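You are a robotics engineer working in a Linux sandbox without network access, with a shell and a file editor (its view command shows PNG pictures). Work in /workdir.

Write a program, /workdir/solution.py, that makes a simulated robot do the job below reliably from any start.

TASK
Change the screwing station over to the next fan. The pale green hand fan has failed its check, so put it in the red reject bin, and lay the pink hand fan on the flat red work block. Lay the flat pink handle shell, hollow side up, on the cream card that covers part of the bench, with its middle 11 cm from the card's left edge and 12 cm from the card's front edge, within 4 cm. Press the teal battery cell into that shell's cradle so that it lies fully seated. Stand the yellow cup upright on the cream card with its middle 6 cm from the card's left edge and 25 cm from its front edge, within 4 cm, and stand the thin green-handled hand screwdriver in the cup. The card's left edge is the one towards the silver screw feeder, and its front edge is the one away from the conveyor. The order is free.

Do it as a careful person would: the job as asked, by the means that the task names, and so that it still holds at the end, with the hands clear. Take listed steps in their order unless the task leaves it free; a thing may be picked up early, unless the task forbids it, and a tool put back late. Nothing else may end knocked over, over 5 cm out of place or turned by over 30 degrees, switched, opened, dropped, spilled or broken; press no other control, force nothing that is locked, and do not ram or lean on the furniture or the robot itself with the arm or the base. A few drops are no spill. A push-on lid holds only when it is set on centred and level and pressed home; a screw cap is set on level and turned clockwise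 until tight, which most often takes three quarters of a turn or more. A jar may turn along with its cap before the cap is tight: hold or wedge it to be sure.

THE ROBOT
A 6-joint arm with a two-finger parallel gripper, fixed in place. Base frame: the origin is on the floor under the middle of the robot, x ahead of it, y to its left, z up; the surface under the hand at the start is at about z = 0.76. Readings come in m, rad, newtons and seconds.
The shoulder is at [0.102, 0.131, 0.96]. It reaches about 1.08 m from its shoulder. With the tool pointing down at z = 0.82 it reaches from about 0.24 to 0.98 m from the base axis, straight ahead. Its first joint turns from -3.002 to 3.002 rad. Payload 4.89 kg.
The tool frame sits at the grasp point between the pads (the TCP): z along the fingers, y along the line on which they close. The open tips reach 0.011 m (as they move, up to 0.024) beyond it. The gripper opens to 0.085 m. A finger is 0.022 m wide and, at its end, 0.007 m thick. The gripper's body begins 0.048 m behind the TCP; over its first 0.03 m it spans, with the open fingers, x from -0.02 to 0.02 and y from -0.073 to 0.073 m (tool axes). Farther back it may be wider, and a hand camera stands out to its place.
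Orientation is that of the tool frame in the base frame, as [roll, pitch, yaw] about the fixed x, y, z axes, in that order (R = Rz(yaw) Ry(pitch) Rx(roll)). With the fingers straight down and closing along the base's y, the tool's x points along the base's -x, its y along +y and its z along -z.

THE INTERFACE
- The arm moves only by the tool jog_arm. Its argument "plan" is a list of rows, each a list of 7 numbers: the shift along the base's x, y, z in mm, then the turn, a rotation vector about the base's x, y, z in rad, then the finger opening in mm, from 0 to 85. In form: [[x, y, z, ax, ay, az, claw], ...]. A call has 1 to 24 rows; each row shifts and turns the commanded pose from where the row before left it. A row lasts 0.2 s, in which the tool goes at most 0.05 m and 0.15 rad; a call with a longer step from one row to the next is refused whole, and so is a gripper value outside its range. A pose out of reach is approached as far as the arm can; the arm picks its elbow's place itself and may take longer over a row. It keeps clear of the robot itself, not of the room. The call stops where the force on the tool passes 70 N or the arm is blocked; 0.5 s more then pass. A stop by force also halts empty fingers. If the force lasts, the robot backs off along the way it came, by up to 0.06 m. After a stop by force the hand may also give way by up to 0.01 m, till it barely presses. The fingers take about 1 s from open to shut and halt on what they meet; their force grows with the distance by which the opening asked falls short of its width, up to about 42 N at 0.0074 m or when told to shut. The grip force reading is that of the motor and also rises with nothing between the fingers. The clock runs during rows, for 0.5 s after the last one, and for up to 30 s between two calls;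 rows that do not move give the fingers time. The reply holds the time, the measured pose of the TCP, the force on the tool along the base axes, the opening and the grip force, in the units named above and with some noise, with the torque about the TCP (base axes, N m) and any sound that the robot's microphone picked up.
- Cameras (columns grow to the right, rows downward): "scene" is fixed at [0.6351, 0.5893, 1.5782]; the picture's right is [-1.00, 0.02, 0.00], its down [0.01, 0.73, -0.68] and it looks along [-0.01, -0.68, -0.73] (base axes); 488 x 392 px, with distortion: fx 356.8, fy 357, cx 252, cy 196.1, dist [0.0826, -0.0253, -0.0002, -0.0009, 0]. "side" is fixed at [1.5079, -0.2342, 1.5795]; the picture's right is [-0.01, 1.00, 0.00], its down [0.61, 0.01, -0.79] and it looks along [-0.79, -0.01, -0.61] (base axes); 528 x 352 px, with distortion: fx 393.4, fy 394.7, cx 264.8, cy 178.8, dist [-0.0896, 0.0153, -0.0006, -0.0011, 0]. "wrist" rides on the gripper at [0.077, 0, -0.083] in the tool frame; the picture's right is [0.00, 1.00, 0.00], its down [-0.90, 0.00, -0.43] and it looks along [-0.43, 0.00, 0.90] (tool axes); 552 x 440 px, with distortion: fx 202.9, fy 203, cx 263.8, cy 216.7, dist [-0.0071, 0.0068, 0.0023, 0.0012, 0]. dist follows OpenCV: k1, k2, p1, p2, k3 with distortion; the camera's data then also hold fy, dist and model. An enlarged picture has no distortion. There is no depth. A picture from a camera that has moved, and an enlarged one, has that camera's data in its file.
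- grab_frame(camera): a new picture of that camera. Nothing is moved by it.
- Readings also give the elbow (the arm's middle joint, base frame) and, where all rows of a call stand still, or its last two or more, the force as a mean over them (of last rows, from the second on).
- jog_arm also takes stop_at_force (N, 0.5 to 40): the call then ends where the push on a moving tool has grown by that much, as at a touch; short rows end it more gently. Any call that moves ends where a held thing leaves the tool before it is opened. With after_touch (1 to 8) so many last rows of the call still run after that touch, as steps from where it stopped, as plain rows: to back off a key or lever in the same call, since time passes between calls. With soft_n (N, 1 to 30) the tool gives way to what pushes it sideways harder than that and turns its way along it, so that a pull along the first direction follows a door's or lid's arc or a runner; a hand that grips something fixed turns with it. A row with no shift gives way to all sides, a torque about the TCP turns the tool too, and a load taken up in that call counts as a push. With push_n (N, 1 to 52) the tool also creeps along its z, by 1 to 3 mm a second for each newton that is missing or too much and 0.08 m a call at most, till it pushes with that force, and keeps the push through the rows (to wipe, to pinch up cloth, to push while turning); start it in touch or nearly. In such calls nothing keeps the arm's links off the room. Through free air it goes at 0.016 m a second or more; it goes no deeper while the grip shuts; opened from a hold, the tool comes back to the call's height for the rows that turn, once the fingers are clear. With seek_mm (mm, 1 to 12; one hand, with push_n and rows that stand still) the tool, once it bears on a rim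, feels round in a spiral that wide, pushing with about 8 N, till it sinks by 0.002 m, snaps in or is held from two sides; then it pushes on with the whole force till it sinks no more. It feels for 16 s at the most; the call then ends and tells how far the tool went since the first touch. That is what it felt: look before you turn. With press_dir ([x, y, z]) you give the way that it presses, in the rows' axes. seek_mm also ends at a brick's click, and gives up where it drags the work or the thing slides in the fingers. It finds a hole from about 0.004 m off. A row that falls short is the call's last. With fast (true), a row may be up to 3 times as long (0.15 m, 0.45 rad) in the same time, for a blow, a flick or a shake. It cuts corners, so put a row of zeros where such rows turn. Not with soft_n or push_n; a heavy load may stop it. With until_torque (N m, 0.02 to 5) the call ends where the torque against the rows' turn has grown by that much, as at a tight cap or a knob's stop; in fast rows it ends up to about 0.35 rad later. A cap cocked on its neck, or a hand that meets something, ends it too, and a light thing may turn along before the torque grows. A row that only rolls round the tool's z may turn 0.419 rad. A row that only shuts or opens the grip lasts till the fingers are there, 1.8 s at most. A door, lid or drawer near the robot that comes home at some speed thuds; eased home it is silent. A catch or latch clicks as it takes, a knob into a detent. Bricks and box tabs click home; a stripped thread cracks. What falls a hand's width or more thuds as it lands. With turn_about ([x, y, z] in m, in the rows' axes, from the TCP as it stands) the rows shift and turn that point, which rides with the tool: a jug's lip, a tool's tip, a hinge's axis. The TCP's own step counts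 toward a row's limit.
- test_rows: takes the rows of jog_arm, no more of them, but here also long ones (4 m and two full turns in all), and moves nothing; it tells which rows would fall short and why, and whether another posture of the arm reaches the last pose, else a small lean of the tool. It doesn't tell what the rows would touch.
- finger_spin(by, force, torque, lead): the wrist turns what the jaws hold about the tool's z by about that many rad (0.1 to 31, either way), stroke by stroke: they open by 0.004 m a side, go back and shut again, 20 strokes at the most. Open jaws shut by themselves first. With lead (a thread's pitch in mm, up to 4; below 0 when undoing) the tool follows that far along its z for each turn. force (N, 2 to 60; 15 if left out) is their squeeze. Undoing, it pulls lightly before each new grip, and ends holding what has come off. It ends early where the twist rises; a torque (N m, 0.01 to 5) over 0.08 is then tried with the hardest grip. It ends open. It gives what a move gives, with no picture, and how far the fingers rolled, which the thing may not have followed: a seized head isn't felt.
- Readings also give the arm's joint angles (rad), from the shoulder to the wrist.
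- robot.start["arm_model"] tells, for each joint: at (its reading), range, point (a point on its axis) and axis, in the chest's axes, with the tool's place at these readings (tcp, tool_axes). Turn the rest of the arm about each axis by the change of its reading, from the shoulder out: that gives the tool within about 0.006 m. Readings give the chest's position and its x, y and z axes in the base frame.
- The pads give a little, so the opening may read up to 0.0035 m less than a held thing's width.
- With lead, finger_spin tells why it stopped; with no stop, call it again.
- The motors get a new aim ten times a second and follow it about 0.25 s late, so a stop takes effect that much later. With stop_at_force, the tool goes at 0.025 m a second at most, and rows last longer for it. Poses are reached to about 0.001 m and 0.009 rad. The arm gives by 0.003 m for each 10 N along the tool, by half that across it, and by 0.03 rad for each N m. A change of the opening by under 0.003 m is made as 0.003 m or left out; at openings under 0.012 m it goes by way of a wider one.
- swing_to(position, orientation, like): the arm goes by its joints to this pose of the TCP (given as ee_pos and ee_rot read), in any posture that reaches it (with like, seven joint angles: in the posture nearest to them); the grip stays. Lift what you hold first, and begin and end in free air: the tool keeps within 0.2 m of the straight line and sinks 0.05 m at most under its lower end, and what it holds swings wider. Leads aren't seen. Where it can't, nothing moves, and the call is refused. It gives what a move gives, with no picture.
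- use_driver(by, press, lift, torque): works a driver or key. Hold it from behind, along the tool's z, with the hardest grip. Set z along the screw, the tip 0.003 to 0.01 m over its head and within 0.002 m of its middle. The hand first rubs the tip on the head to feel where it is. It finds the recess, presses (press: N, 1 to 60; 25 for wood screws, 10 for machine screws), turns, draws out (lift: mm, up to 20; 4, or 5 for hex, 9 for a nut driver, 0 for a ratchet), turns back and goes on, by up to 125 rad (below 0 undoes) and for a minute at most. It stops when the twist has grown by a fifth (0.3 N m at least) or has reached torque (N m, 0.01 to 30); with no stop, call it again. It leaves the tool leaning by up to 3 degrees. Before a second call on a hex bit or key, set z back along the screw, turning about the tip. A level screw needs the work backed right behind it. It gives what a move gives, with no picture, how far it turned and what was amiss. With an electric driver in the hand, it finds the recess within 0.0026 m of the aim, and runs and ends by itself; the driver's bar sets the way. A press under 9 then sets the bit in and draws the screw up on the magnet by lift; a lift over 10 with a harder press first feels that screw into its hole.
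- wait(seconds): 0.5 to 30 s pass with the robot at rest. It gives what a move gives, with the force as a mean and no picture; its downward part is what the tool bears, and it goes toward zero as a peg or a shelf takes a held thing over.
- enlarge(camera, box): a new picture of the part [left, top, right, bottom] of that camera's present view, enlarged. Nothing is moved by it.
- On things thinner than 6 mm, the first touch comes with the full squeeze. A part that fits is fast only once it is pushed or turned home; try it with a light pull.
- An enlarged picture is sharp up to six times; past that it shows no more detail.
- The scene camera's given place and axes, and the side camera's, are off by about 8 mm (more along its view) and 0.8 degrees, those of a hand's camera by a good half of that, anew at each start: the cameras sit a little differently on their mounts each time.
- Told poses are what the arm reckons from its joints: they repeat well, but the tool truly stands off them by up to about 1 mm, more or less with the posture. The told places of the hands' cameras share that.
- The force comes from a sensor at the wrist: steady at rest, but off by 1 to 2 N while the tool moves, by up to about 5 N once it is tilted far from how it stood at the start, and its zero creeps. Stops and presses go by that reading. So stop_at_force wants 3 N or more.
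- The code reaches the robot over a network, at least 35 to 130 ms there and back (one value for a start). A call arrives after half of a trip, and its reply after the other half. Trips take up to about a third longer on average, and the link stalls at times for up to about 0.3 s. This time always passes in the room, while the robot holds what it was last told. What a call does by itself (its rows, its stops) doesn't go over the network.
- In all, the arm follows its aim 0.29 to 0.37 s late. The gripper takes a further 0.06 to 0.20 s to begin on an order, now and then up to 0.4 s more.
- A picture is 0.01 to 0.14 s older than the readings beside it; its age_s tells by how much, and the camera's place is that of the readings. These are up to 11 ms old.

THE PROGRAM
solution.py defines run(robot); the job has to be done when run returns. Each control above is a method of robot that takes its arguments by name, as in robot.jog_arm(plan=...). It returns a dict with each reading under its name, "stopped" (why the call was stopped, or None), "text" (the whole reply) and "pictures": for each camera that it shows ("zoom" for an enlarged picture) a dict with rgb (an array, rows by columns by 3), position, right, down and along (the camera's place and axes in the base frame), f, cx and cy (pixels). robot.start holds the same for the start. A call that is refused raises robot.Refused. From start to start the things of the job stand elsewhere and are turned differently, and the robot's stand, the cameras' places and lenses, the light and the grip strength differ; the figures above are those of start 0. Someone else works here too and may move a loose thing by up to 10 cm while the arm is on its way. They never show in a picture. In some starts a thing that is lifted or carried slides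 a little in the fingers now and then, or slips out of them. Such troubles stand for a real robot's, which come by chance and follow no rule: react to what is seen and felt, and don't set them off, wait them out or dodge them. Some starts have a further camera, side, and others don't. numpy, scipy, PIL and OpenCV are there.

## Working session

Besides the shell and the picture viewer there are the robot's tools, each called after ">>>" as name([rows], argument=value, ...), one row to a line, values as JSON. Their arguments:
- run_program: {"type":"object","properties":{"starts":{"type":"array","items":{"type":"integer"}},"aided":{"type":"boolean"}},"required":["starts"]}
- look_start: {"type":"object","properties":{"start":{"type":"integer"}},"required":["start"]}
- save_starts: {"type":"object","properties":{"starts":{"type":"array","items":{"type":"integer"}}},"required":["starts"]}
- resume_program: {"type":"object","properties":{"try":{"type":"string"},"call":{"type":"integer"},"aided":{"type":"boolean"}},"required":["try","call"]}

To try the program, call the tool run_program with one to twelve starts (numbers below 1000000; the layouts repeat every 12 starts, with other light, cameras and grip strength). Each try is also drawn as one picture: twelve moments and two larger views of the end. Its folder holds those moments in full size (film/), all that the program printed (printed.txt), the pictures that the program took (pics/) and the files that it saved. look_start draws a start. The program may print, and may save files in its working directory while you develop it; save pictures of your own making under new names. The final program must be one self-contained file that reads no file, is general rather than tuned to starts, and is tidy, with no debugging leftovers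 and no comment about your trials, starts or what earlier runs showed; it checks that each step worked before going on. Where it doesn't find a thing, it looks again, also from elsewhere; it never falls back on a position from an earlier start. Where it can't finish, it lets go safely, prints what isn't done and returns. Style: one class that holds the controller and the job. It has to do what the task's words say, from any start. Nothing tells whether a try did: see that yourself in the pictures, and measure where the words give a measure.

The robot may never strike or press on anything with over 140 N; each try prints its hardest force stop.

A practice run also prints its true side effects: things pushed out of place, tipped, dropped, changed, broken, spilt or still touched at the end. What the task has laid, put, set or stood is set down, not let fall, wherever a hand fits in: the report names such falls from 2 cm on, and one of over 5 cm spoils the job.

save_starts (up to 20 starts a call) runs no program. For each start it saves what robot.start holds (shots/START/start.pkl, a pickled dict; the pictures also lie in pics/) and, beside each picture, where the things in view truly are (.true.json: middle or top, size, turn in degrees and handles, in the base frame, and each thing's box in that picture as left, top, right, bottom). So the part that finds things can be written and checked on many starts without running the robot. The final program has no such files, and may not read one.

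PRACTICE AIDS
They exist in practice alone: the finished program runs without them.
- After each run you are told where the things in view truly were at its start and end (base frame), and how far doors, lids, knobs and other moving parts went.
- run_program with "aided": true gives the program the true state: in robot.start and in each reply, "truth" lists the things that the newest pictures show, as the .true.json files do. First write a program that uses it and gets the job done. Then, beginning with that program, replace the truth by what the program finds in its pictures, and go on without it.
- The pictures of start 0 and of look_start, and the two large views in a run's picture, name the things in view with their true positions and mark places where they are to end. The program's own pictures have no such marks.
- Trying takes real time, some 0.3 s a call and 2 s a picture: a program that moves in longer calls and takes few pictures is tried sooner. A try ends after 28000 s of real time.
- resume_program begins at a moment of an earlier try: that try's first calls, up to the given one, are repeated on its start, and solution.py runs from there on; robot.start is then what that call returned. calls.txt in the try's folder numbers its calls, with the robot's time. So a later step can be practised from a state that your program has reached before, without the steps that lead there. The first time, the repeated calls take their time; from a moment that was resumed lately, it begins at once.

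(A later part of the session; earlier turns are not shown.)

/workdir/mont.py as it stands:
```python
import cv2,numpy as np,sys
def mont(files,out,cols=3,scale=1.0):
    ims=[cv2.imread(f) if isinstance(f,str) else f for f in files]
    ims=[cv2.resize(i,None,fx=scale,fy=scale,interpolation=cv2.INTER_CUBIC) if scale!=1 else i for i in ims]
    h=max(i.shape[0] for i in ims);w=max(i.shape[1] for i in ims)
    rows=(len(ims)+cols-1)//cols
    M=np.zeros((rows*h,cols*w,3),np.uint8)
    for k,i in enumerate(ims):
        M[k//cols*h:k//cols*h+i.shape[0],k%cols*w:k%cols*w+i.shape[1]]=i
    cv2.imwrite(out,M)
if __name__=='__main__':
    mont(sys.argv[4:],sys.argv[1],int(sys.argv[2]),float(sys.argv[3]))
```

View /workdir/v/a.png

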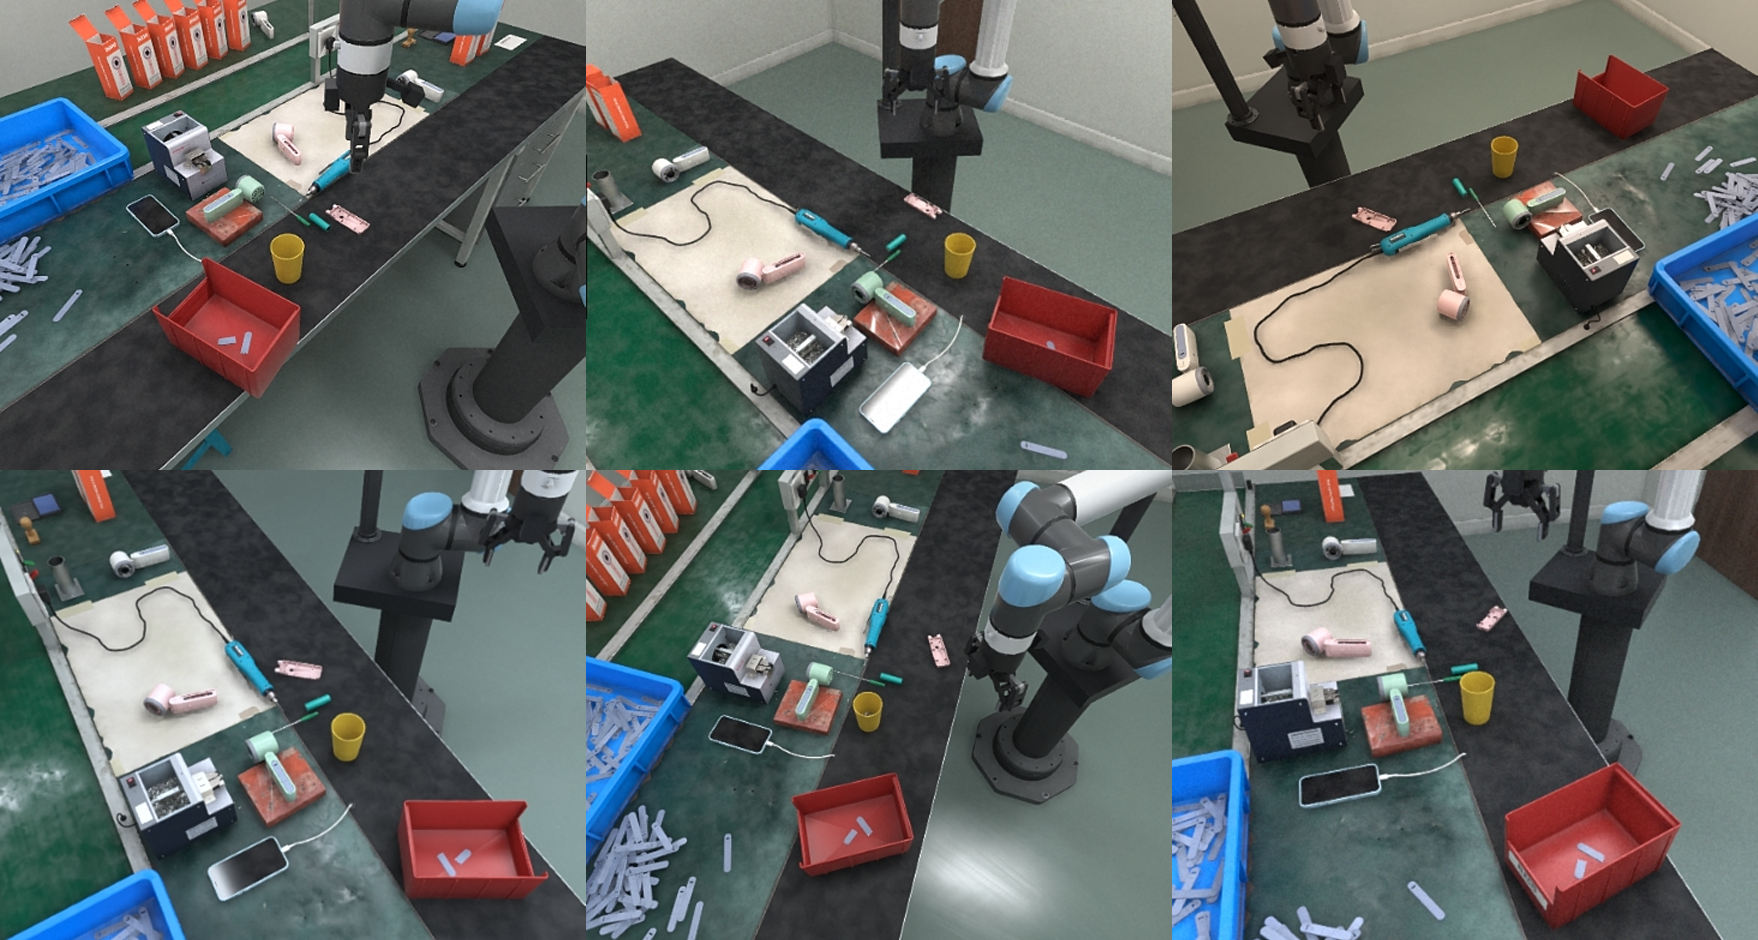

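View /workdir/v/b.png

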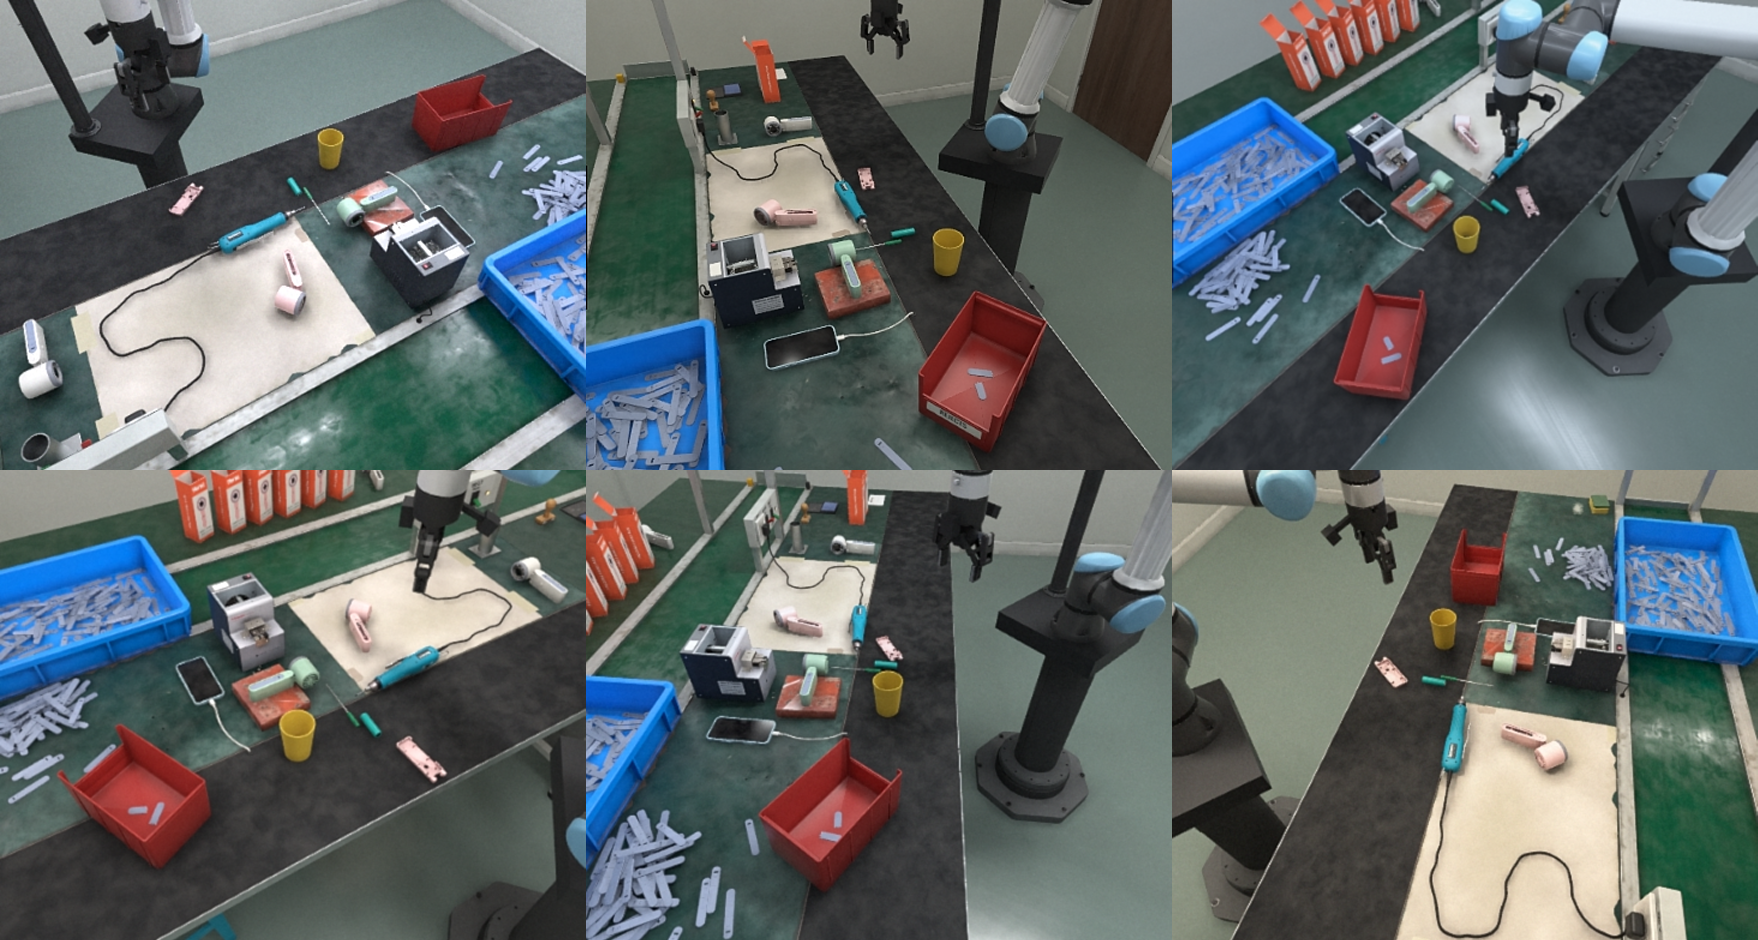

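```bash
cd /workdir; cat > show.py <<'E'
import json,pickle,glob,numpy as np,collections
T=collections.defaultdict(list)
for s in range(20):
    d=pickle.load(open(f'shots/{s}/start.pkl','rb'))
    w=d['pictures']['wrist']
    print(s,d['ee_pos'],d['ee_rot'],d['chest position'],len(d['pictures']), d['pictures']['scene']['position'], w['f'],w['cx'],w['cy'],np.round(w['position']-d['ee_pos'],4),d['joint angles'])
    seen=set()
    for f in glob.glob(f'shots/{s}/pics/*.true.json'):
        for t in json.load(open(f))['things']:
            k=(t['name'],'top' in t)
            if k in seen: continue
            seen.add(k)
            T[k].append((s,t.get('centre',t.get('top')),t.get('yaw')) if 'size' in t else (s,t))
for k,v in T.items():
    print(k)
    g=collections.defaultdict(list)
    for e in v: g[str(e[1:])].append(e[0])
    if k[0]=='broken strip': continue
    for a,b in g.items(): print('    ',b,a)
E
python3 show.py
```

```text
0 [0.5551, -0.0175, 1.1262] [3.141, 0.002, 3.142] [0.0001, -0.0001, 0.96] 3 [0.6351 0.5893 1.5782] 202.9 263.8 216.7 [-0.0775 -0.0002  0.0822] [-0.309, -0.035, 0.0, 1.648, 1.614, 1.571, -0.309]
1 [0.5396, -0.1523, 1.1411] [-3.141, 0.002, 3.141] [0.0, 0.0002, 0.9598] 3 [ 1.5109 -0.2731  1.7099] 202.9 263.8 216.7 [-0.0774 -0.0002  0.082 ] [-0.578, -0.017, 0.0, 1.593, 1.576, 1.571, -0.578]
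2 [0.4291, -0.4212, 1.1181] [3.14, 0.0, -3.14] [-0.0001, -0.0001, 0.9599] 3 [ 0.9242 -1.0646  1.6976] 202.9 263.8 216.7 [-0.0768  0.0005  0.0819] [-1.093, 0.124, 0.0, 1.501, 1.625, 1.569, -1.094]
3 [0.4791, 0.1838, 1.199] [3.142, -0.001, 3.141] [-0.0, -0.0002, 0.96] 3 [1.3501 0.0329 1.858 ] 202.9 263.8 216.7 [-0.0768  0.0007  0.082 ] [0.115, -0.117, 0.0, 1.538, 1.419, 1.571, 0.115]
4 [0.5602, 0.1077, 1.0975] [3.141, 0.0, -3.141] [0.0003, -0.0002, 0.9599] 3 [0.9394 0.4061 1.7703] 202.9 263.8 216.7 [-0.0766 -0.0008  0.0819] [-0.054, 0.01, 0.0, 1.677, 1.688, 1.571, -0.054]
5 [0.5911, -0.0731, 1.146] [3.142, 0.0, 3.142] [-0.0, -0.0001, 0.9601] 3 [1.5211 0.3252 1.5834] 202.9 263.8 216.7 [-0.0773  0.      0.0821] [-0.389, 0.065, 0.0, 1.496, 1.56, 1.571, -0.389]
6 [0.3855, -0.406, 1.1876] [-3.142, -0.002, 3.14] [-0.0, 0.0, 0.9601] 3 [ 0.8945 -1.0513  1.7224] 202.9 263.8 216.7 [-0.0775  0.0002  0.0822] [-1.155, 0.033, 0.0, 1.422, 1.454, 1.573, -1.154]
7 [0.2086, -0.3904, 1.1138] [3.141, 0.0, 3.141] [0.0001, 0.0, 0.9602] 3 [1.477  0.261  1.5877] 202.9 263.8 216.7 [-0.0765 -0.0006  0.0816] [-1.534, -0.229, 0.0, 1.845, 1.618, 1.571, -1.532]
8 [0.5743, -0.1087, 1.1118] [3.14, 0.0, 3.141] [0.0002, 0.0001, 0.9601] 3 [0.6965 0.5751 1.7771] 202.9 263.8 216.7 [-0.076   0.0001  0.0823] [-0.466, 0.042, 0.0, 1.607, 1.648, 1.569, -0.468]
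9 [0.5208, -0.1872, 1.1769] [3.142, 0.0, 3.14] [0.0001, 0.0, 0.9599] 3 [0.5168 0.6112 1.7057] 202.9 263.8 216.7 [-0.0773 -0.0004  0.0823] [-0.658, -0.028, 0.0, 1.511, 1.484, 1.571, -0.656]
10 [0.5647, -0.0723, 1.1315] [-3.142, 0.0, 3.142] [0.0, -0.0, 0.96] 3 [1.2639 0.5104 1.5793] 202.9 263.8 216.7 [-0.077   0.0006  0.082 ] [-0.408, 0.0, 0.0, 1.599, 1.599, 1.571, -0.408]
11 [0.57, -0.07, 1.1006] [-3.141, 0.0, -3.142] [-0.0002, 0.0, 0.96] 3 [ 0.2754 -0.8593  1.6498] 202.9 263.8 216.7 [-0.0763  0.0002  0.082 ] [-0.4, 0.017, 0.0, 1.662, 1.679, 1.571, -0.4]
12 [0.4666, -0.3102, 1.1742] [3.142, 0.0, -3.14] [0.0001, 0.0001, 0.9599] 3 [ 1.347  -0.1165  1.7721] 202.9 263.8 216.7 [-0.0771  0.0003  0.0823] [-0.918, 0.007, 0.0, 1.485, 1.491, 1.571, -0.918]
13 [0.5446, -0.1327, 1.1534] [-3.141, 0.0, 3.141] [-0.0002, 0.0001, 0.96] 3 [ 1.3744 -0.0174  1.8164] 202.9 263.8 216.7 [-0.0772  0.0001  0.0819] [-0.538, -0.017, 0.0, 1.562, 1.545, 1.571, -0.538]
14 [0.5564, -0.0833, 1.162] [3.141, 0.0, -3.141] [0.0, -0.0001, 0.96] 3 [ 1.0223 -0.9721  1.7963] 202.9 263.8 216.7 [-0.0773 -0.0006  0.0819] [-0.436, -0.014, 0.0, 1.538, 1.522, 1.571, -0.436]
15 [0.4776, -0.2931, 1.197] [3.141, 0.0, 3.141] [0.0, -0.0001, 0.9602] 3 [1.0953 0.508  1.7306] 202.9 263.8 216.7 [-0.0774 -0.0005  0.082 ] [-0.878, 0.009, 0.0, 1.422, 1.431, 1.571, -0.878]
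16 [0.5587, 0.0464, 1.1192] [-3.141, 0.002, 3.141] [0.0, 0.0001, 0.9599] 3 [ 0.1394 -0.6804  1.7355] 202.9 263.8 216.7 [-0.0769 -0.0005  0.0819] [-0.178, -0.021, 0.0, 1.653, 1.634, 1.571, -0.178]
17 [0.5306, -0.1814, 1.1299] [-3.14, 0.002, 3.141] [-0.0001, 0.0, 0.96] 3 [1.3948 0.2973 1.7183] 202.9 263.8 216.7 [-0.0763 -0.0003  0.0818] [-0.637, -0.014, 0.0, 1.62, 1.607, 1.571, -0.637]
18 [0.4918, -0.2718, 1.1831] [3.14, 0.0, 3.142] [0.0002, -0.0001, 0.9601] 3 [1.001  0.7004 1.6788] 202.9 263.8 216.7 [-0.0772 -0.0009  0.0818] [-0.827, 0.007, 0.0, 1.461, 1.466, 1.571, -0.829]
19 [0.5434, 0.0531, 1.1018] [-3.141, 0.0, -3.142] [0.0001, 0.0001, 0.9601] 3 [ 0.3475 -0.8112  1.7825] 202.9 263.8 216.7 [-0.0764 -0.0001  0.082 ] [-0.169, -0.052, 0.0, 1.728, 1.676, 1.571, -0.169]
('finished hand fan', False)
     [0, 1, 4, 5, 6, 12, 13, 16, 17, 18] ([0.847, -0.214, 0.81], -135.0)
     [2, 14] ([0.882, -0.249, 0.81], -135.0)
     [3] ([0.811, -0.178, 0.81], -135.0)
     [7, 8, 9, 15, 19] ([0.812, -0.178, 0.81], -135.0)
     [10] ([0.847, -0.284, 0.81], -135.0)
     [11] ([0.882, -0.178, 0.81], -135.0)
('reject bin', True)
     [0, 12] ([0.786, 0.142, 0.764], 58.0)
     [1, 13] ([0.947, 0.106, 0.764], -26.0)
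     [2, 14] ([1.008, 0.243, 0.764], -127.0)
     [3, 15] ([0.877, 0.218, 0.764], -164.0)
     [4, 16] ([0.885, 0.148, 0.764], 76.0)
     [5, 17] ([0.97, 0.249, 0.764], 59.0)
     [6, 18] ([1.018, 0.202, 0.764], 127.0)
     [7, 19] ([0.922, 0.176, 0.764], 84.0)
     [8] ([0.892, 0.271, 0.764], -11.0)
     [9] ([0.967, 0.178, 0.764], 70.0)
     [10] ([1.015, 0.074, 0.764], -78.0)
('screwless hand fan', False)
     [0, 1, 4, 5, 6, 12, 13, 16, 17, 18] ([0.685, -0.485, 0.784], -57.0)
     [2, 14] ([0.721, -0.52, 0.784], -57.0)
     [3, 7, 8, 9, 15, 19] ([0.65, -0.449, 0.784], -57.0)
     [10] ([0.685, -0.555, 0.784], -57.0)
     [11] ([0.721, -0.449, 0.784], -57.0)
('red work block', True)
     [0, 1, 4, 5, 6, 12, 13, 16, 17, 18] ([0.848, -0.212, 0.79], -135.0)
     [2, 14] ([0.884, -0.247, 0.79], -135.0)
     [3, 7, 8, 9, 15, 19] ([0.813, -0.177, 0.79], -135.0)
     [11] ([0.884, -0.177, 0.79], -135.0)
('handle shell', False)
     [0, 12] ([0.528, -0.206, 0.766], -42.0)
     [1, 13] ([0.451, -0.104, 0.766], 44.0)
     [2, 14] ([0.452, -0.406, 0.766], 172.0)
     [3, 15] ([0.473, -0.234, 0.766], -87.0)
     [4, 16] ([0.423, -0.219, 0.766], -107.0)
     [5, 17] ([0.357, -0.242, 0.766], 180.0)
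     [6, 18] ([0.319, -0.327, 0.766], 82.0)
     [7, 19] ([0.366, -0.383, 0.766], 36.0)
     [8] ([0.474, -0.176, 0.766], 103.0)
     [9] ([0.442, -0.095, 0.766], 140.0)
     [10] ([0.542, -0.318, 0.766], 73.0)
     [11] ([0.551, -0.061, 0.766], 94.0)
('cream card cover', True)
     [0, 1, 4, 5, 6, 12, 13, 16, 17, 18] ([0.615, -0.587, 0.76], -135.0)
     [2, 14] ([0.651, -0.622, 0.76], -135.0)
     [3] ([0.58, -0.552, 0.76], -135.0)
     [7, 8, 9, 15, 19] ([0.58, -0.551, 0.76], -135.0)
     [10] ([0.615, -0.657, 0.76], -135.0)
     [11] ([0.651, -0.551, 0.76], -135.0)
('battery cell', False)
     [0, 1, 4, 5, 6, 12, 13, 16, 17, 18] ([0.601, -0.194, 0.769], 43.0)
     [2, 14] ([0.636, -0.23, 0.769], 43.0)
     [3, 7, 8, 9, 15, 19] ([0.565, -0.159, 0.769], 43.0)
     [10] ([0.601, -0.265, 0.769], 43.0)
     [11] ([0.636, -0.159, 0.769], 43.0)
('handle shell', True)
     [0, 12] ([0.517, -0.196, 0.762], -42.0)
     [1, 13] ([0.44, -0.114, 0.762], 44.0)
     [2, 14] ([0.467, -0.409, 0.762], 172.0)
     [3, 15] ([0.472, -0.219, 0.762], -87.0)
     [4, 16] ([0.428, -0.205, 0.762], -107.0)
     [5, 17] ([0.372, -0.242, 0.762], 180.0)
     [6, 18] ([0.317, -0.342, 0.762], 82.0)
     [7, 19] ([0.354, -0.392, 0.762], 36.0)
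     [8] ([0.477, -0.191, 0.762], 103.0)
     [9] ([0.454, -0.105, 0.762], 140.0)
     [10] ([0.538, -0.333, 0.762], 73.0)
     [11] ([0.552, -0.076, 0.762], 94.0)
('screw cup', False)
     [0, 12] ([0.678, -0.032, 0.81], 28.0)
     [1, 13] ([0.699, -0.043, 0.81], -68.0)
     [2, 14] ([0.733, -0.12, 0.81], 70.0)
     [3, 15] ([0.678, -0.06, 0.81], 114.0)
     [4, 16] ([0.722, -0.1, 0.81], 40.0)
     [5, 17] ([0.729, -0.088, 0.81], 82.0)
     [6, 18] ([0.67, -0.057, 0.81], -71.0)
     [7, 19] ([0.636, -0.004, 0.81], -89.0)
     [8] ([0.679, -0.03, 0.81], 156.0)
     [9] ([0.71, -0.048, 0.81], -60.0)
     [10] ([0.711, -0.127, 0.81], 56.0)
     [11] ([0.745, -0.035, 0.81], -1.0)
('small screwdriver', False)
     [0, 1, 4, 5, 12, 13, 17] ([0.68, -0.242, 0.764], -136.0)
     [2, 14] ([0.716, -0.278, 0.764], -136.0)
     [3] ([0.645, -0.207, 0.764], -137.0)
     [6, 16, 18] ([0.68, -0.243, 0.764], -137.0)
     [7, 8, 9, 15, 19] ([0.645, -0.207, 0.764], -136.0)
     [10] ([0.68, -0.313, 0.764], -136.0)
     [11] ([0.716, -0.207, 0.764], -136.0)
('screw cup', True)
     [0, 12] ([0.678, -0.032, 0.764], 28.0)
     [1] ([0.699, -0.043, 0.764], -68.0)
     [2, 14] ([0.733, -0.12, 0.764], 70.0)
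     [4, 16] ([0.722, -0.1, 0.764], 40.0)
     [5, 17] ([0.729, -0.088, 0.764], 82.0)
     [6, 18] ([0.67, -0.057, 0.764], -71.0)
     [7, 19] ([0.636, -0.004, 0.764], -89.0)
     [10] ([0.711, -0.127, 0.764], 56.0)
     [11] ([0.745, -0.035, 0.764], -1.0)
     [15] ([0.678, -0.06, 0.764], 114.0)
('reject bin', False)
     [0] ([0.786, 0.142, 0.822], 58.0)
     [4] ([0.885, 0.148, 0.822], 76.0)
('broken strip', False)
('driver bit', False)
     [1] ({'name': 'driver bit', 'centre': [0.631, -0.292, 0.777], 'moves': 'turns', 'axis': [0.64, 0.76, -0.01], 'pivot': [0.634, -0.288, 0.777], 'now': -0.0, 'shut_open': [0.0, 360.0], 'box': [199, 194, 217, 207]},)
     [2] ({'name': 'driver bit', 'centre': [0.666, -0.328, 0.777], 'moves': 'turns', 'axis': [0.64, 0.76, -0.01], 'pivot': [0.67, -0.324, 0.777], 'now': -0.0, 'shut_open': [0.0, 360.0], 'box': [299, 254, 313, 264]},)
     [5] ({'name': 'driver bit', 'centre': [0.631, -0.292, 0.777], 'moves': 'turns', 'axis': [0.64, 0.76, -0.01], 'pivot': [0.634, -0.288, 0.777], 'now': -0.0, 'shut_open': [0.0, 360.0], 'box': [163, 171, 183, 185]},)
     [8] ({'name': 'driver bit', 'centre': [0.596, -0.257, 0.777], 'moves': 'turns', 'axis': [0.64, 0.76, -0.01], 'pivot': [0.599, -0.253, 0.777], 'now': -0.0, 'shut_open': [0.0, 360.0], 'box': [185, 169, 206, 185]},)
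     [9] ({'name': 'driver bit', 'centre': [0.596, -0.257, 0.777], 'moves': 'turns', 'axis': [0.64, 0.76, -0.01], 'pivot': [0.599, -0.253, 0.777], 'now': -0.0, 'shut_open': [0.0, 360.0], 'box': [230, 188, 246, 200]},)
     [11] ({'name': 'driver bit', 'centre': [0.666, -0.257, 0.777], 'moves': 'turns', 'axis': [0.64, 0.76, -0.01], 'pivot': [0.67, -0.253, 0.777], 'now': -0.0, 'shut_open': [0.0, 360.0], 'box': [175, 204, 194, 218]},)
     [12] ({'name': 'driver bit', 'centre': [0.631, -0.292, 0.777], 'moves': 'turns', 'axis': [0.64, 0.76, -0.01], 'pivot': [0.634, -0.288, 0.777], 'now': -0.0, 'shut_open': [0.0, 360.0], 'box': [268, 218, 281, 229]},)
     [13] ({'name': 'driver bit', 'centre': [0.631, -0.292, 0.777], 'moves': 'turns', 'axis': [0.64, 0.76, -0.01], 'pivot': [0.634, -0.288, 0.777], 'now': -0.0, 'shut_open': [0.0, 360.0], 'box': [190, 192, 208, 205]},)
     [15] ({'name': 'driver bit', 'centre': [0.596, -0.257, 0.777], 'moves': 'turns', 'axis': [0.64, 0.76, -0.01], 'pivot': [0.599, -0.253, 0.777], 'now': -0.0, 'shut_open': [0.0, 360.0], 'box': [274, 196, 287, 207]},)
     [17] ({'name': 'driver bit', 'centre': [0.631, -0.292, 0.777], 'moves': 'turns', 'axis': [0.64, 0.76, -0.01], 'pivot': [0.634, -0.288, 0.777], 'now': -0.0, 'shut_open': [0.0, 360.0], 'box': [214, 203, 231, 216]},)
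     [18] ({'name': 'driver bit', 'centre': [0.631, -0.293, 0.777], 'moves': 'turns', 'axis': [0.64, 0.76, -0.01], 'pivot': [0.634, -0.289, 0.777], 'now': -0.0, 'shut_open': [0.0, 360.0], 'box': [253, 205, 267, 217]},)
('fan head', False)
     [1] ({'name': 'fan head', 'centre': [0.784, -0.276, 0.81], 'handles': [[0.784, -0.277, 0.81]], 'moves': 'turns', 'axis': [0.0, 0.0, -1.0], 'pivot': [0.813, -0.248, 0.81], 'now': 0.0, 'shut_open': [0.0, 80.0], 'box': [198, 244, 230, 275]},)
     [5] ({'name': 'fan head', 'centre': [0.784, -0.276, 0.81], 'handles': [[0.784, -0.277, 0.81]], 'moves': 'turns', 'axis': [0.0, 0.0, -1.0], 'pivot': [0.813, -0.248, 0.81], 'now': 0.0, 'shut_open': [0.0, 80.0], 'box': [165, 225, 199, 257]},)
     [8] ({'name': 'fan head', 'centre': [0.749, -0.24, 0.81], 'handles': [[0.748, -0.241, 0.81]], 'moves': 'turns', 'axis': [0.0, 0.0, -1.0], 'pivot': [0.777, -0.212, 0.81], 'now': 0.0, 'shut_open': [0.0, 80.0], 'box': [185, 229, 222, 264]},)
     [9] ({'name': 'fan head', 'centre': [0.749, -0.24, 0.81], 'handles': [[0.748, -0.241, 0.81]], 'moves': 'turns', 'axis': [0.0, 0.0, -1.0], 'pivot': [0.777, -0.212, 0.81], 'now': 0.0, 'shut_open': [0.0, 80.0], 'box': [227, 237, 257, 266]},)
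     [11] ({'name': 'fan head', 'centre': [0.82, -0.24, 0.81], 'handles': [[0.819, -0.241, 0.81]], 'moves': 'turns', 'axis': [0.0, 0.0, -1.0], 'pivot': [0.848, -0.212, 0.81], 'now': 0.0, 'shut_open': [0.0, 80.0], 'box': [194, 256, 210, 284]},)
     [13] ({'name': 'fan head', 'centre': [0.784, -0.276, 0.81], 'handles': [[0.784, -0.277, 0.81]], 'moves': 'turns', 'axis': [0.0, 0.0, -1.0], 'pivot': [0.813, -0.248, 0.81], 'now': 0.0, 'shut_open': [0.0, 80.0], 'box': [190, 242, 222, 274]},)
     [17] ({'name': 'fan head', 'centre': [0.784, -0.276, 0.81], 'handles': [[0.784, -0.277, 0.81]], 'moves': 'turns', 'axis': [0.0, 0.0, -1.0], 'pivot': [0.813, -0.248, 0.81], 'now': 0.0, 'shut_open': [0.0, 80.0], 'box': [212, 253, 244, 285]},)
('electric screwdriver', False)
     [1, 12, 17] ([0.542, -0.397, 0.779], -130.0)
     [2] ([0.577, -0.433, 0.779], -130.0)
     [6, 18] ([0.542, -0.398, 0.779], -130.0)
     [7, 8, 9, 15] ([0.506, -0.362, 0.779], -130.0)
     [11] ([0.577, -0.362, 0.779], -130.0)
('trim strip', False)
     [1, 5, 17] ([0.854, -0.206, 0.829], -135.0)
     [8, 19] ([0.819, -0.171, 0.829], -135.0)
     [11] ([0.889, -0.171, 0.829], -135.0)
('start lever', False)
     [1] ({'name': 'start lever', 'centre': [0.563, -0.417, 0.779], 'moves': 'turns', 'axis': [0.01, 0.01, 1.0], 'pivot': [0.527, -0.454, 0.78], 'now': -0.0, 'shut_open': [0.0, 6.0], 'box': [120, 152, 166, 186]},)
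     [2] ({'name': 'start lever', 'centre': [0.599, -0.452, 0.779], 'moves': 'turns', 'axis': [0.01, 0.01, 1.0], 'pivot': [0.562, -0.489, 0.78], 'now': -0.0, 'shut_open': [0.0, 6.0], 'box': [235, 222, 269, 248]},)
     [6] ({'name': 'start lever', 'centre': [0.563, -0.417, 0.779], 'moves': 'turns', 'axis': [0.01, 0.01, 1.0], 'pivot': [0.527, -0.454, 0.78], 'now': -0.0, 'shut_open': [0.0, 6.0], 'box': [244, 213, 273, 236]},)
     [8] ({'name': 'start lever', 'centre': [0.528, -0.382, 0.779], 'moves': 'turns', 'axis': [0.01, 0.01, 1.0], 'pivot': [0.491, -0.419, 0.78], 'now': -0.0, 'shut_open': [0.0, 6.0], 'box': [90, 116, 147, 159]},)
     [9] ({'name': 'start lever', 'centre': [0.528, -0.382, 0.779], 'moves': 'turns', 'axis': [0.01, 0.01, 1.0], 'pivot': [0.491, -0.419, 0.78], 'now': -0.0, 'shut_open': [0.0, 6.0], 'box': [157, 147, 199, 180]},)
     [12] ({'name': 'start lever', 'centre': [0.563, -0.417, 0.779], 'moves': 'turns', 'axis': [0.01, 0.01, 1.0], 'pivot': [0.527, -0.454, 0.78], 'now': -0.0, 'shut_open': [0.0, 6.0], 'box': [205, 184, 239, 211]},)
     [15] ({'name': 'start lever', 'centre': [0.528, -0.382, 0.779], 'moves': 'turns', 'axis': [0.01, 0.01, 1.0], 'pivot': [0.491, -0.419, 0.78], 'now': -0.0, 'shut_open': [0.0, 6.0], 'box': [211, 160, 245, 189]},)
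     [17] ({'name': 'start lever', 'centre': [0.563, -0.417, 0.779], 'moves': 'turns', 'axis': [0.01, 0.01, 1.0], 'pivot': [0.527, -0.454, 0.78], 'now': -0.0, 'shut_open': [0.0, 6.0], 'box': [134, 162, 180, 195]},)
     [18] ({'name': 'start lever', 'centre': [0.563, -0.417, 0.779], 'moves': 'turns', 'axis': [0.01, 0.01, 1.0], 'pivot': [0.527, -0.454, 0.78], 'now': -0.0, 'shut_open': [0.0, 6.0], 'box': [187, 169, 223, 198]},)
('red work block', False)
     [8] ([0.813, -0.177, 0.775], -132.0)
('fan impeller', False)
     [11] ({'name': 'fan impeller', 'centre': [0.814, -0.236, 0.81], 'moves': 'turns', 'axis': [0.71, -0.71, 0.0], 'pivot': [0.819, -0.241, 0.81], 'now': 0.0, 'shut_open': [0.0, 360.0], 'box': [195, 262, 205, 274]},)
('direction switch', False)
     [11] ({'name': 'direction switch', 'centre': [0.534, -0.376, 0.78], 'moves': 'slides', 'axis': [-0.64, -0.76, 0.01], 'now': -0.0, 'shut_open': [0.0, 0.008], 'box': [102, 144, 109, 149]},)
```

```bash
cd /workdir; cat > solution.py <<'E'
import numpy as np, pickle, time
from scipy.spatial.transform import Rotation as Rot
def down(yaw): return (Rot.from_euler('z',yaw)*Rot.from_euler('xyz',[np.pi,0,np.pi])).as_matrix()
class C:
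    def __init__(s,r):
        s.r=r; s.o=r.start; s.g=85; s.log=[]
    def pose(s): return np.array(s.o['ee_pos']),Rot.from_euler('xyz',s.o['ee_rot']).as_matrix()
    def move(s,p,R,g=None,**k):
        if g is not None: s.g=g
        p0,R0=s.pose(); d=np.array(p)-p0; w=Rot.from_matrix(R@R0.T).as_rotvec()
        n=max(1,int(np.ceil(max(np.linalg.norm(d)/.045,np.linalg.norm(w)/.14))))
        rows=[[*(d/n*1000).tolist(),*(w/n).tolist(),s.g]]*n
        for i in range(0,n,24):
            t=time.time()
            s.o=s.r.jog_arm(plan=rows[i:i+24],**k)
            print('jog',len(rows[i:i+24]),round(time.time()-t,2),s.o['time_s'],s.o['stopped'],np.round(np.array(s.o['ee_pos'])-p,4),list(s.o['pictures']))
    def pic(s,name,cam='wrist',box=None):
        t=time.time()
        o=s.r.grab_frame(camera=cam) if box is None else s.r.enlarge(camera=cam,box=box)
        print('pic',name,round(time.time()-t,2),{k:v['rgb'].shape for k,v in o['pictures'].items()},o.get('time_s'))
        s.log.append((name,o,s.o))
        return o
def run(robot):
    c=C(robot)
    print(robot.start['truth'])
    o=c.pic('grip_scene','scene',[240,10,360,150]); print(o['text']); print({k:v for k,v in o['pictures']['zoom'].items() if k!='rgb'})
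    c.move([0.62,-0.3,1.05],down(0)); print(c.o['text'])
    o=c.pic('over'); print(o['text'])
    c.pic('overz','wrist',[130,60,420,300])
    c.pic('side','side')
    c.pic('scene','scene')
    for name,p,yaw in [('shell',[.528,-.206],-42),('batt',[.62,-.21],-47),('cup',[.678,-.032],0),('green',[.83,-.23],45),('pink',[.685,-.485],-57),('bin',[.786,.142],-32)]:
        c.move([*p,0.95 if name in('cup','bin') else .89],down(np.radians(yaw)))
        c.pic(name)
        c.pic(name+'z','wrist',[174,120,354,280])
        if name in('shell','bin'):
            c.pic(name+'side','side');c.pic(name+'scene','scene')
    pickle.dump(c.log,open('log.pkl','wb'))
E
```

```text
(no output)
```

>>> run_program(starts=[0], aided=true)

```text
start 0: the program ran to its end; ended at 20 s after 28 calls; force stops 0; side effects: none; picture: runs/002_start0/film.png
truly, at the start (base frame, m): finished hand fan middle [0.847, -0.214, 0.81], turned -135.0 degrees; reject bin top [0.786, 0.142, 0.764], turned 58.0 degrees; screwless hand fan middle [0.685, -0.485, 0.784], turned -57.0 degrees; red work block top [0.848, -0.212, 0.79], turned -135.0 degrees; handle shell middle [0.528, -0.206, 0.766], turned -42.0 degrees; cream card cover top [0.615, -0.587, 0.76], turned -135.0 degrees; battery cell middle [0.601, -0.194, 0.769], turned 43.0 degrees; handle shell top [0.517, -0.196, 0.762], turned -42.0 degrees; screw cup middle [0.678, -0.032, 0.81], turned 28.0 degrees; small screwdriver middle [0.68, -0.242, 0.764], turned -136.0 degrees; screw cup top [0.678, -0.032, 0.764], turned 28.0 degrees; reject bin middle [0.786, 0.142, 0.822], turned 58.0 degrees; broken strip middle [0.76, 0.149, 0.765], turned 83.0 degrees
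truly, at the end (base frame, m): finished hand fan middle [0.847, -0.214, 0.81], turned -135.0 degrees; reject bin top [0.786, 0.142, 0.764], turned 58.0 degrees; screwless hand fan middle [0.685, -0.485, 0.784], turned -57.0 degrees; red work block top [0.848, -0.212, 0.79], turned -135.0 degrees; handle shell middle [0.528, -0.206, 0.766], turned -42.0 degrees; cream card cover top [0.615, -0.587, 0.76], turned -135.0 degrees; battery cell middle [0.601, -0.194, 0.769], turned 43.0 degrees; handle shell top [0.517, -0.196, 0.762], turned -42.0 degrees; screw cup middle [0.678, -0.032, 0.81], turned 28.0 degrees; small screwdriver middle [0.68, -0.242, 0.764], turned -136.0 degrees; screw cup top [0.678, -0.032, 0.764], turned 28.0 degrees; reject bin middle [0.786, 0.142, 0.822], turned 58.0 degrees; broken strip middle [0.801, 0.144, 0.765], turned -172.0 degrees; broken strip middle [0.76, 0.149, 0.765], turned 83.0 degrees; charging cable middle [0.915, -0.094, 0.763]; trim strip middle [0.854, -0.206, 0.829], turned -135.0 degrees
truly, parts that move: driver bit turns from 0 (shut) to 360 (open) degrees: -0 at the start, -0 to -0 on the way, -0 at the end; fan impeller turns from 0 (shut) to 360 (open) degrees: 0 at the start, 0 to 0 on the way, 0 at the end; fan head turns from 0 (shut) to 80 (open) degrees: 0 at the start, 0 to 0 on the way, 0 at the end; start lever turns from 0 (shut) to 6 (open) degrees: -0 at the start, -0 to -0 on the way, -0 at the end; direction switch slides from 0 (shut) to 8 (open) mm: -0 at the start, -0 to -0 on the way, -0 at the end; fan button slides from 0 (shut) to 1 (open) mm: -0 at the start, -0 to -0 on the way, -0 at the end; fan head turns from 0 (shut) to 80 (open) degrees: 40 at the start, 40 to 40 on the way, 40 at the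 end; fan head turns from 0 (shut) to 80 (open) degrees: 0 at the start, 0 to 0 on the way, 0 at the end
: [0.01, 0.009, 0.155], 'yaw': -136.0, 'tilt': 90, 'foot_top_z': [0.76, 0.769]}, {'name': 'screw cup', 'top': [0.678, -0.032, 0.764], 'size': [0.039, 0.039], 'yaw': 28.0}, {'name': 'reject bin', 'centre': [0.786, 0.142, 0.822], 'size': [0.15, 0.235, 0.125], 'yaw': 58.0, 'tilt': 0, 'foot_top_z': [0.76, 0.885], 'handles': [[0.883, 0.082, 0.825]]}, {'name': 'broken strip', 'centre': [0.76, 0.149, 0.765], 'size': [0.05, 0.014, 0.002], 'yaw': 83.0, 'tilt': 0, 'foot_top_z': [0.764, 0.766]}]
pic grip_scene 1.79 {'zoom': (392, 488, 3)} None
2.87 times; it has an f, cx and cy of its own
{'position': array([0.6351, 0.5893, 1.5782]), 'right': array([-0.9999,  0.017 ,  0.    ]), 'down': array([ 0.0124,  0.7316, -0.6816]), 'along': array([-0.0116, -0.6815, -0.7317]), 'f': 1023.2, 'cx': 107.5, 'cy': 522.5, 'age_s': 0.048}
jog 7 3.0 3.0 None [ 0.      0.0004 -0.0003] []
time_s: 3.0
ee_pos: [0.62, -0.2996, 1.0497]
ee_rot: [3.141, 0.002, 3.142]
wrist_force: [-0.3, 0.6, 0.6]
ft_torque: [-0.11, -0.01, -0.01]
grip_width: 0.0853
grip_force: 0.0
joint angles: [-0.705, 0.323, 0.0, 1.431, 1.754, 1.571, -0.705]
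elbow: [0.1669, -0.0821, 1.3628]
joints allow a turn about the tool's z of: [3.665, -2.269]
chest position: [0.0001, -0.0001, 0.96]
chest axes: [[1.0, 0.0, 0.0], [0.0, 1.0, 0.0], [0.0, 0.0, 1.0]]
pic over 1.69 {'wrist': (440, 552, 3)} None
taken
pic overz 1.06 {'zoom': (443, 552, 3)} None
pic side 0.81 {'side': (352, 528, 3)} None
pic scene 1.16 {'scene': (392, 488, 3)} None
jog 6 2.06 6.1 None [ 0.0002 -0.0011  0.0007] []
pic shell 1.23 {'wrist': (440, 552, 3)} None
pic shellz 1.01 {'zoom': (443, 552, 3)} None
pic shellside 0.93 {'side': (352, 528, 3)} None
pic shellscene 1.09 {'scene': (392, 488, 3)} None
jog 3 1.38 7.7 None [ 0.0007  0.0002 -0.0006] []
pic batt 1.37 {'wrist': (440, 552, 3)} None
pic battz 1.11 {'zoom': (443, 552, 3)} None
jog 6 1.91 9.8 None [-0.0001 -0.0003  0.0009] []
pic cup 1.59 {'wrist': (440, 552, 3)} None
pic cupz 1.18 {'zoom': (443, 552, 3)} None
jog 6 2.28 12.2 None [ 0.0005 -0.001  -0.0001] []
pic green 2.24 {'wrist': (440, 552, 3)} None
pic greenz 1.06 {'zoom': (443, 552, 3)} None
jog 13 3.64 15.8 None [-0.0003  0.0011 -0.0001] []
pic pink 1.35 {'wrist': (440, 552, 3)} None
pic pinkz 1.02 {'zoom': (443, 552, 3)} None
jog 15 3.73 19.8 None [ 0.0005  0.0001 -0.0005] []
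pic bin 1.82 {'wrist': (440, 552, 3)} None
pic binz 0.96 {'zoom': (443, 552, 3)} None
pic binside 1.05 {'side': (352, 528, 3)} None
pic binscene 1.0 {'scene': (392, 488, 3)} None
```

```bash
cd /workdir; ls runs/002_start0 runs/002_start0/*/; cat runs/002_start0/calls.txt | head -30; python3 mont.py v/a.png 3 1 $(ls runs/002_start0/pics/*.png | sed -n 1,9p);  python3 mont.py v/b.png 3 1 $(ls runs/002_start0/pics/*.png | sed -n 10,21p)
```

```text
runs/002_start0:
calls.txt
film
film.png
log.pkl
pics
printed.txt
solution.py

runs/002_start0/film/:
00_0s.png
01_3s.png
02_3s.png
03_6s.png
04_6s.png
05_12s.png
06_12s.png
07_20s.png
08_20s.png
09_20s.png
10_20s.png
11_20s.png

runs/002_start0/pics/:
000_scene.json
000_scene.png
000_side.json
000_side.png
000_wrist.json
000_wrist.png
001_zoom.json
001_zoom.png
003_wrist.json
003_wrist.png
004_zoom.json
004_zoom.png
005_side.json
005_side.png
006_scene.json
006_scene.png
008_wrist.json
008_wrist.png
009_zoom.json
009_zoom.png
010_side.json
010_side.png
011_scene.json
011_scene.png
013_wrist.json
013_wrist.png
014_zoom.json
014_zoom.png
016_wrist.json
016_wrist.png
017_zoom.json
017_zoom.png
020_wrist.json
020_wrist.png
021_zoom.json
021_zoom.png
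023_wrist.json
023_wrist.png
024_zoom.json
024_zoom.png
027_wrist.json
027_wrist.png
028_zoom.json
028_zoom.png
029_side.json
029_side.png
030_scene.json
030_scene.png
1 0.1 s enlarge
2 3.0 s jog_arm
3 3.1 s grab_frame
4 3.2 s enlarge
5 3.3 s grab_frame
6 3.4 s grab_frame
7 6.1 s jog_arm
8 6.2 s grab_frame
9 6.3 s enlarge
10 6.3 s grab_frame
11 6.4 s grab_frame
12 7.7 s jog_arm
13 7.8 s grab_frame
14 7.9 s enlarge
15 9.8 s jog_arm
16 9.9 s grab_frame
17 10.0 s enlarge
18 12.2 s jog_arm
19 12.3 s grab_frame
20 12.4 s enlarge
21 15.8 s jog_arm
22 15.9 s grab_frame
23 16.0 s enlarge
24 19.8 s jog_arm
25 19.9 s grab_frame
26 20.0 s enlarge
27 20.1 s grab_frame
28 20.1 s grab_frame
```

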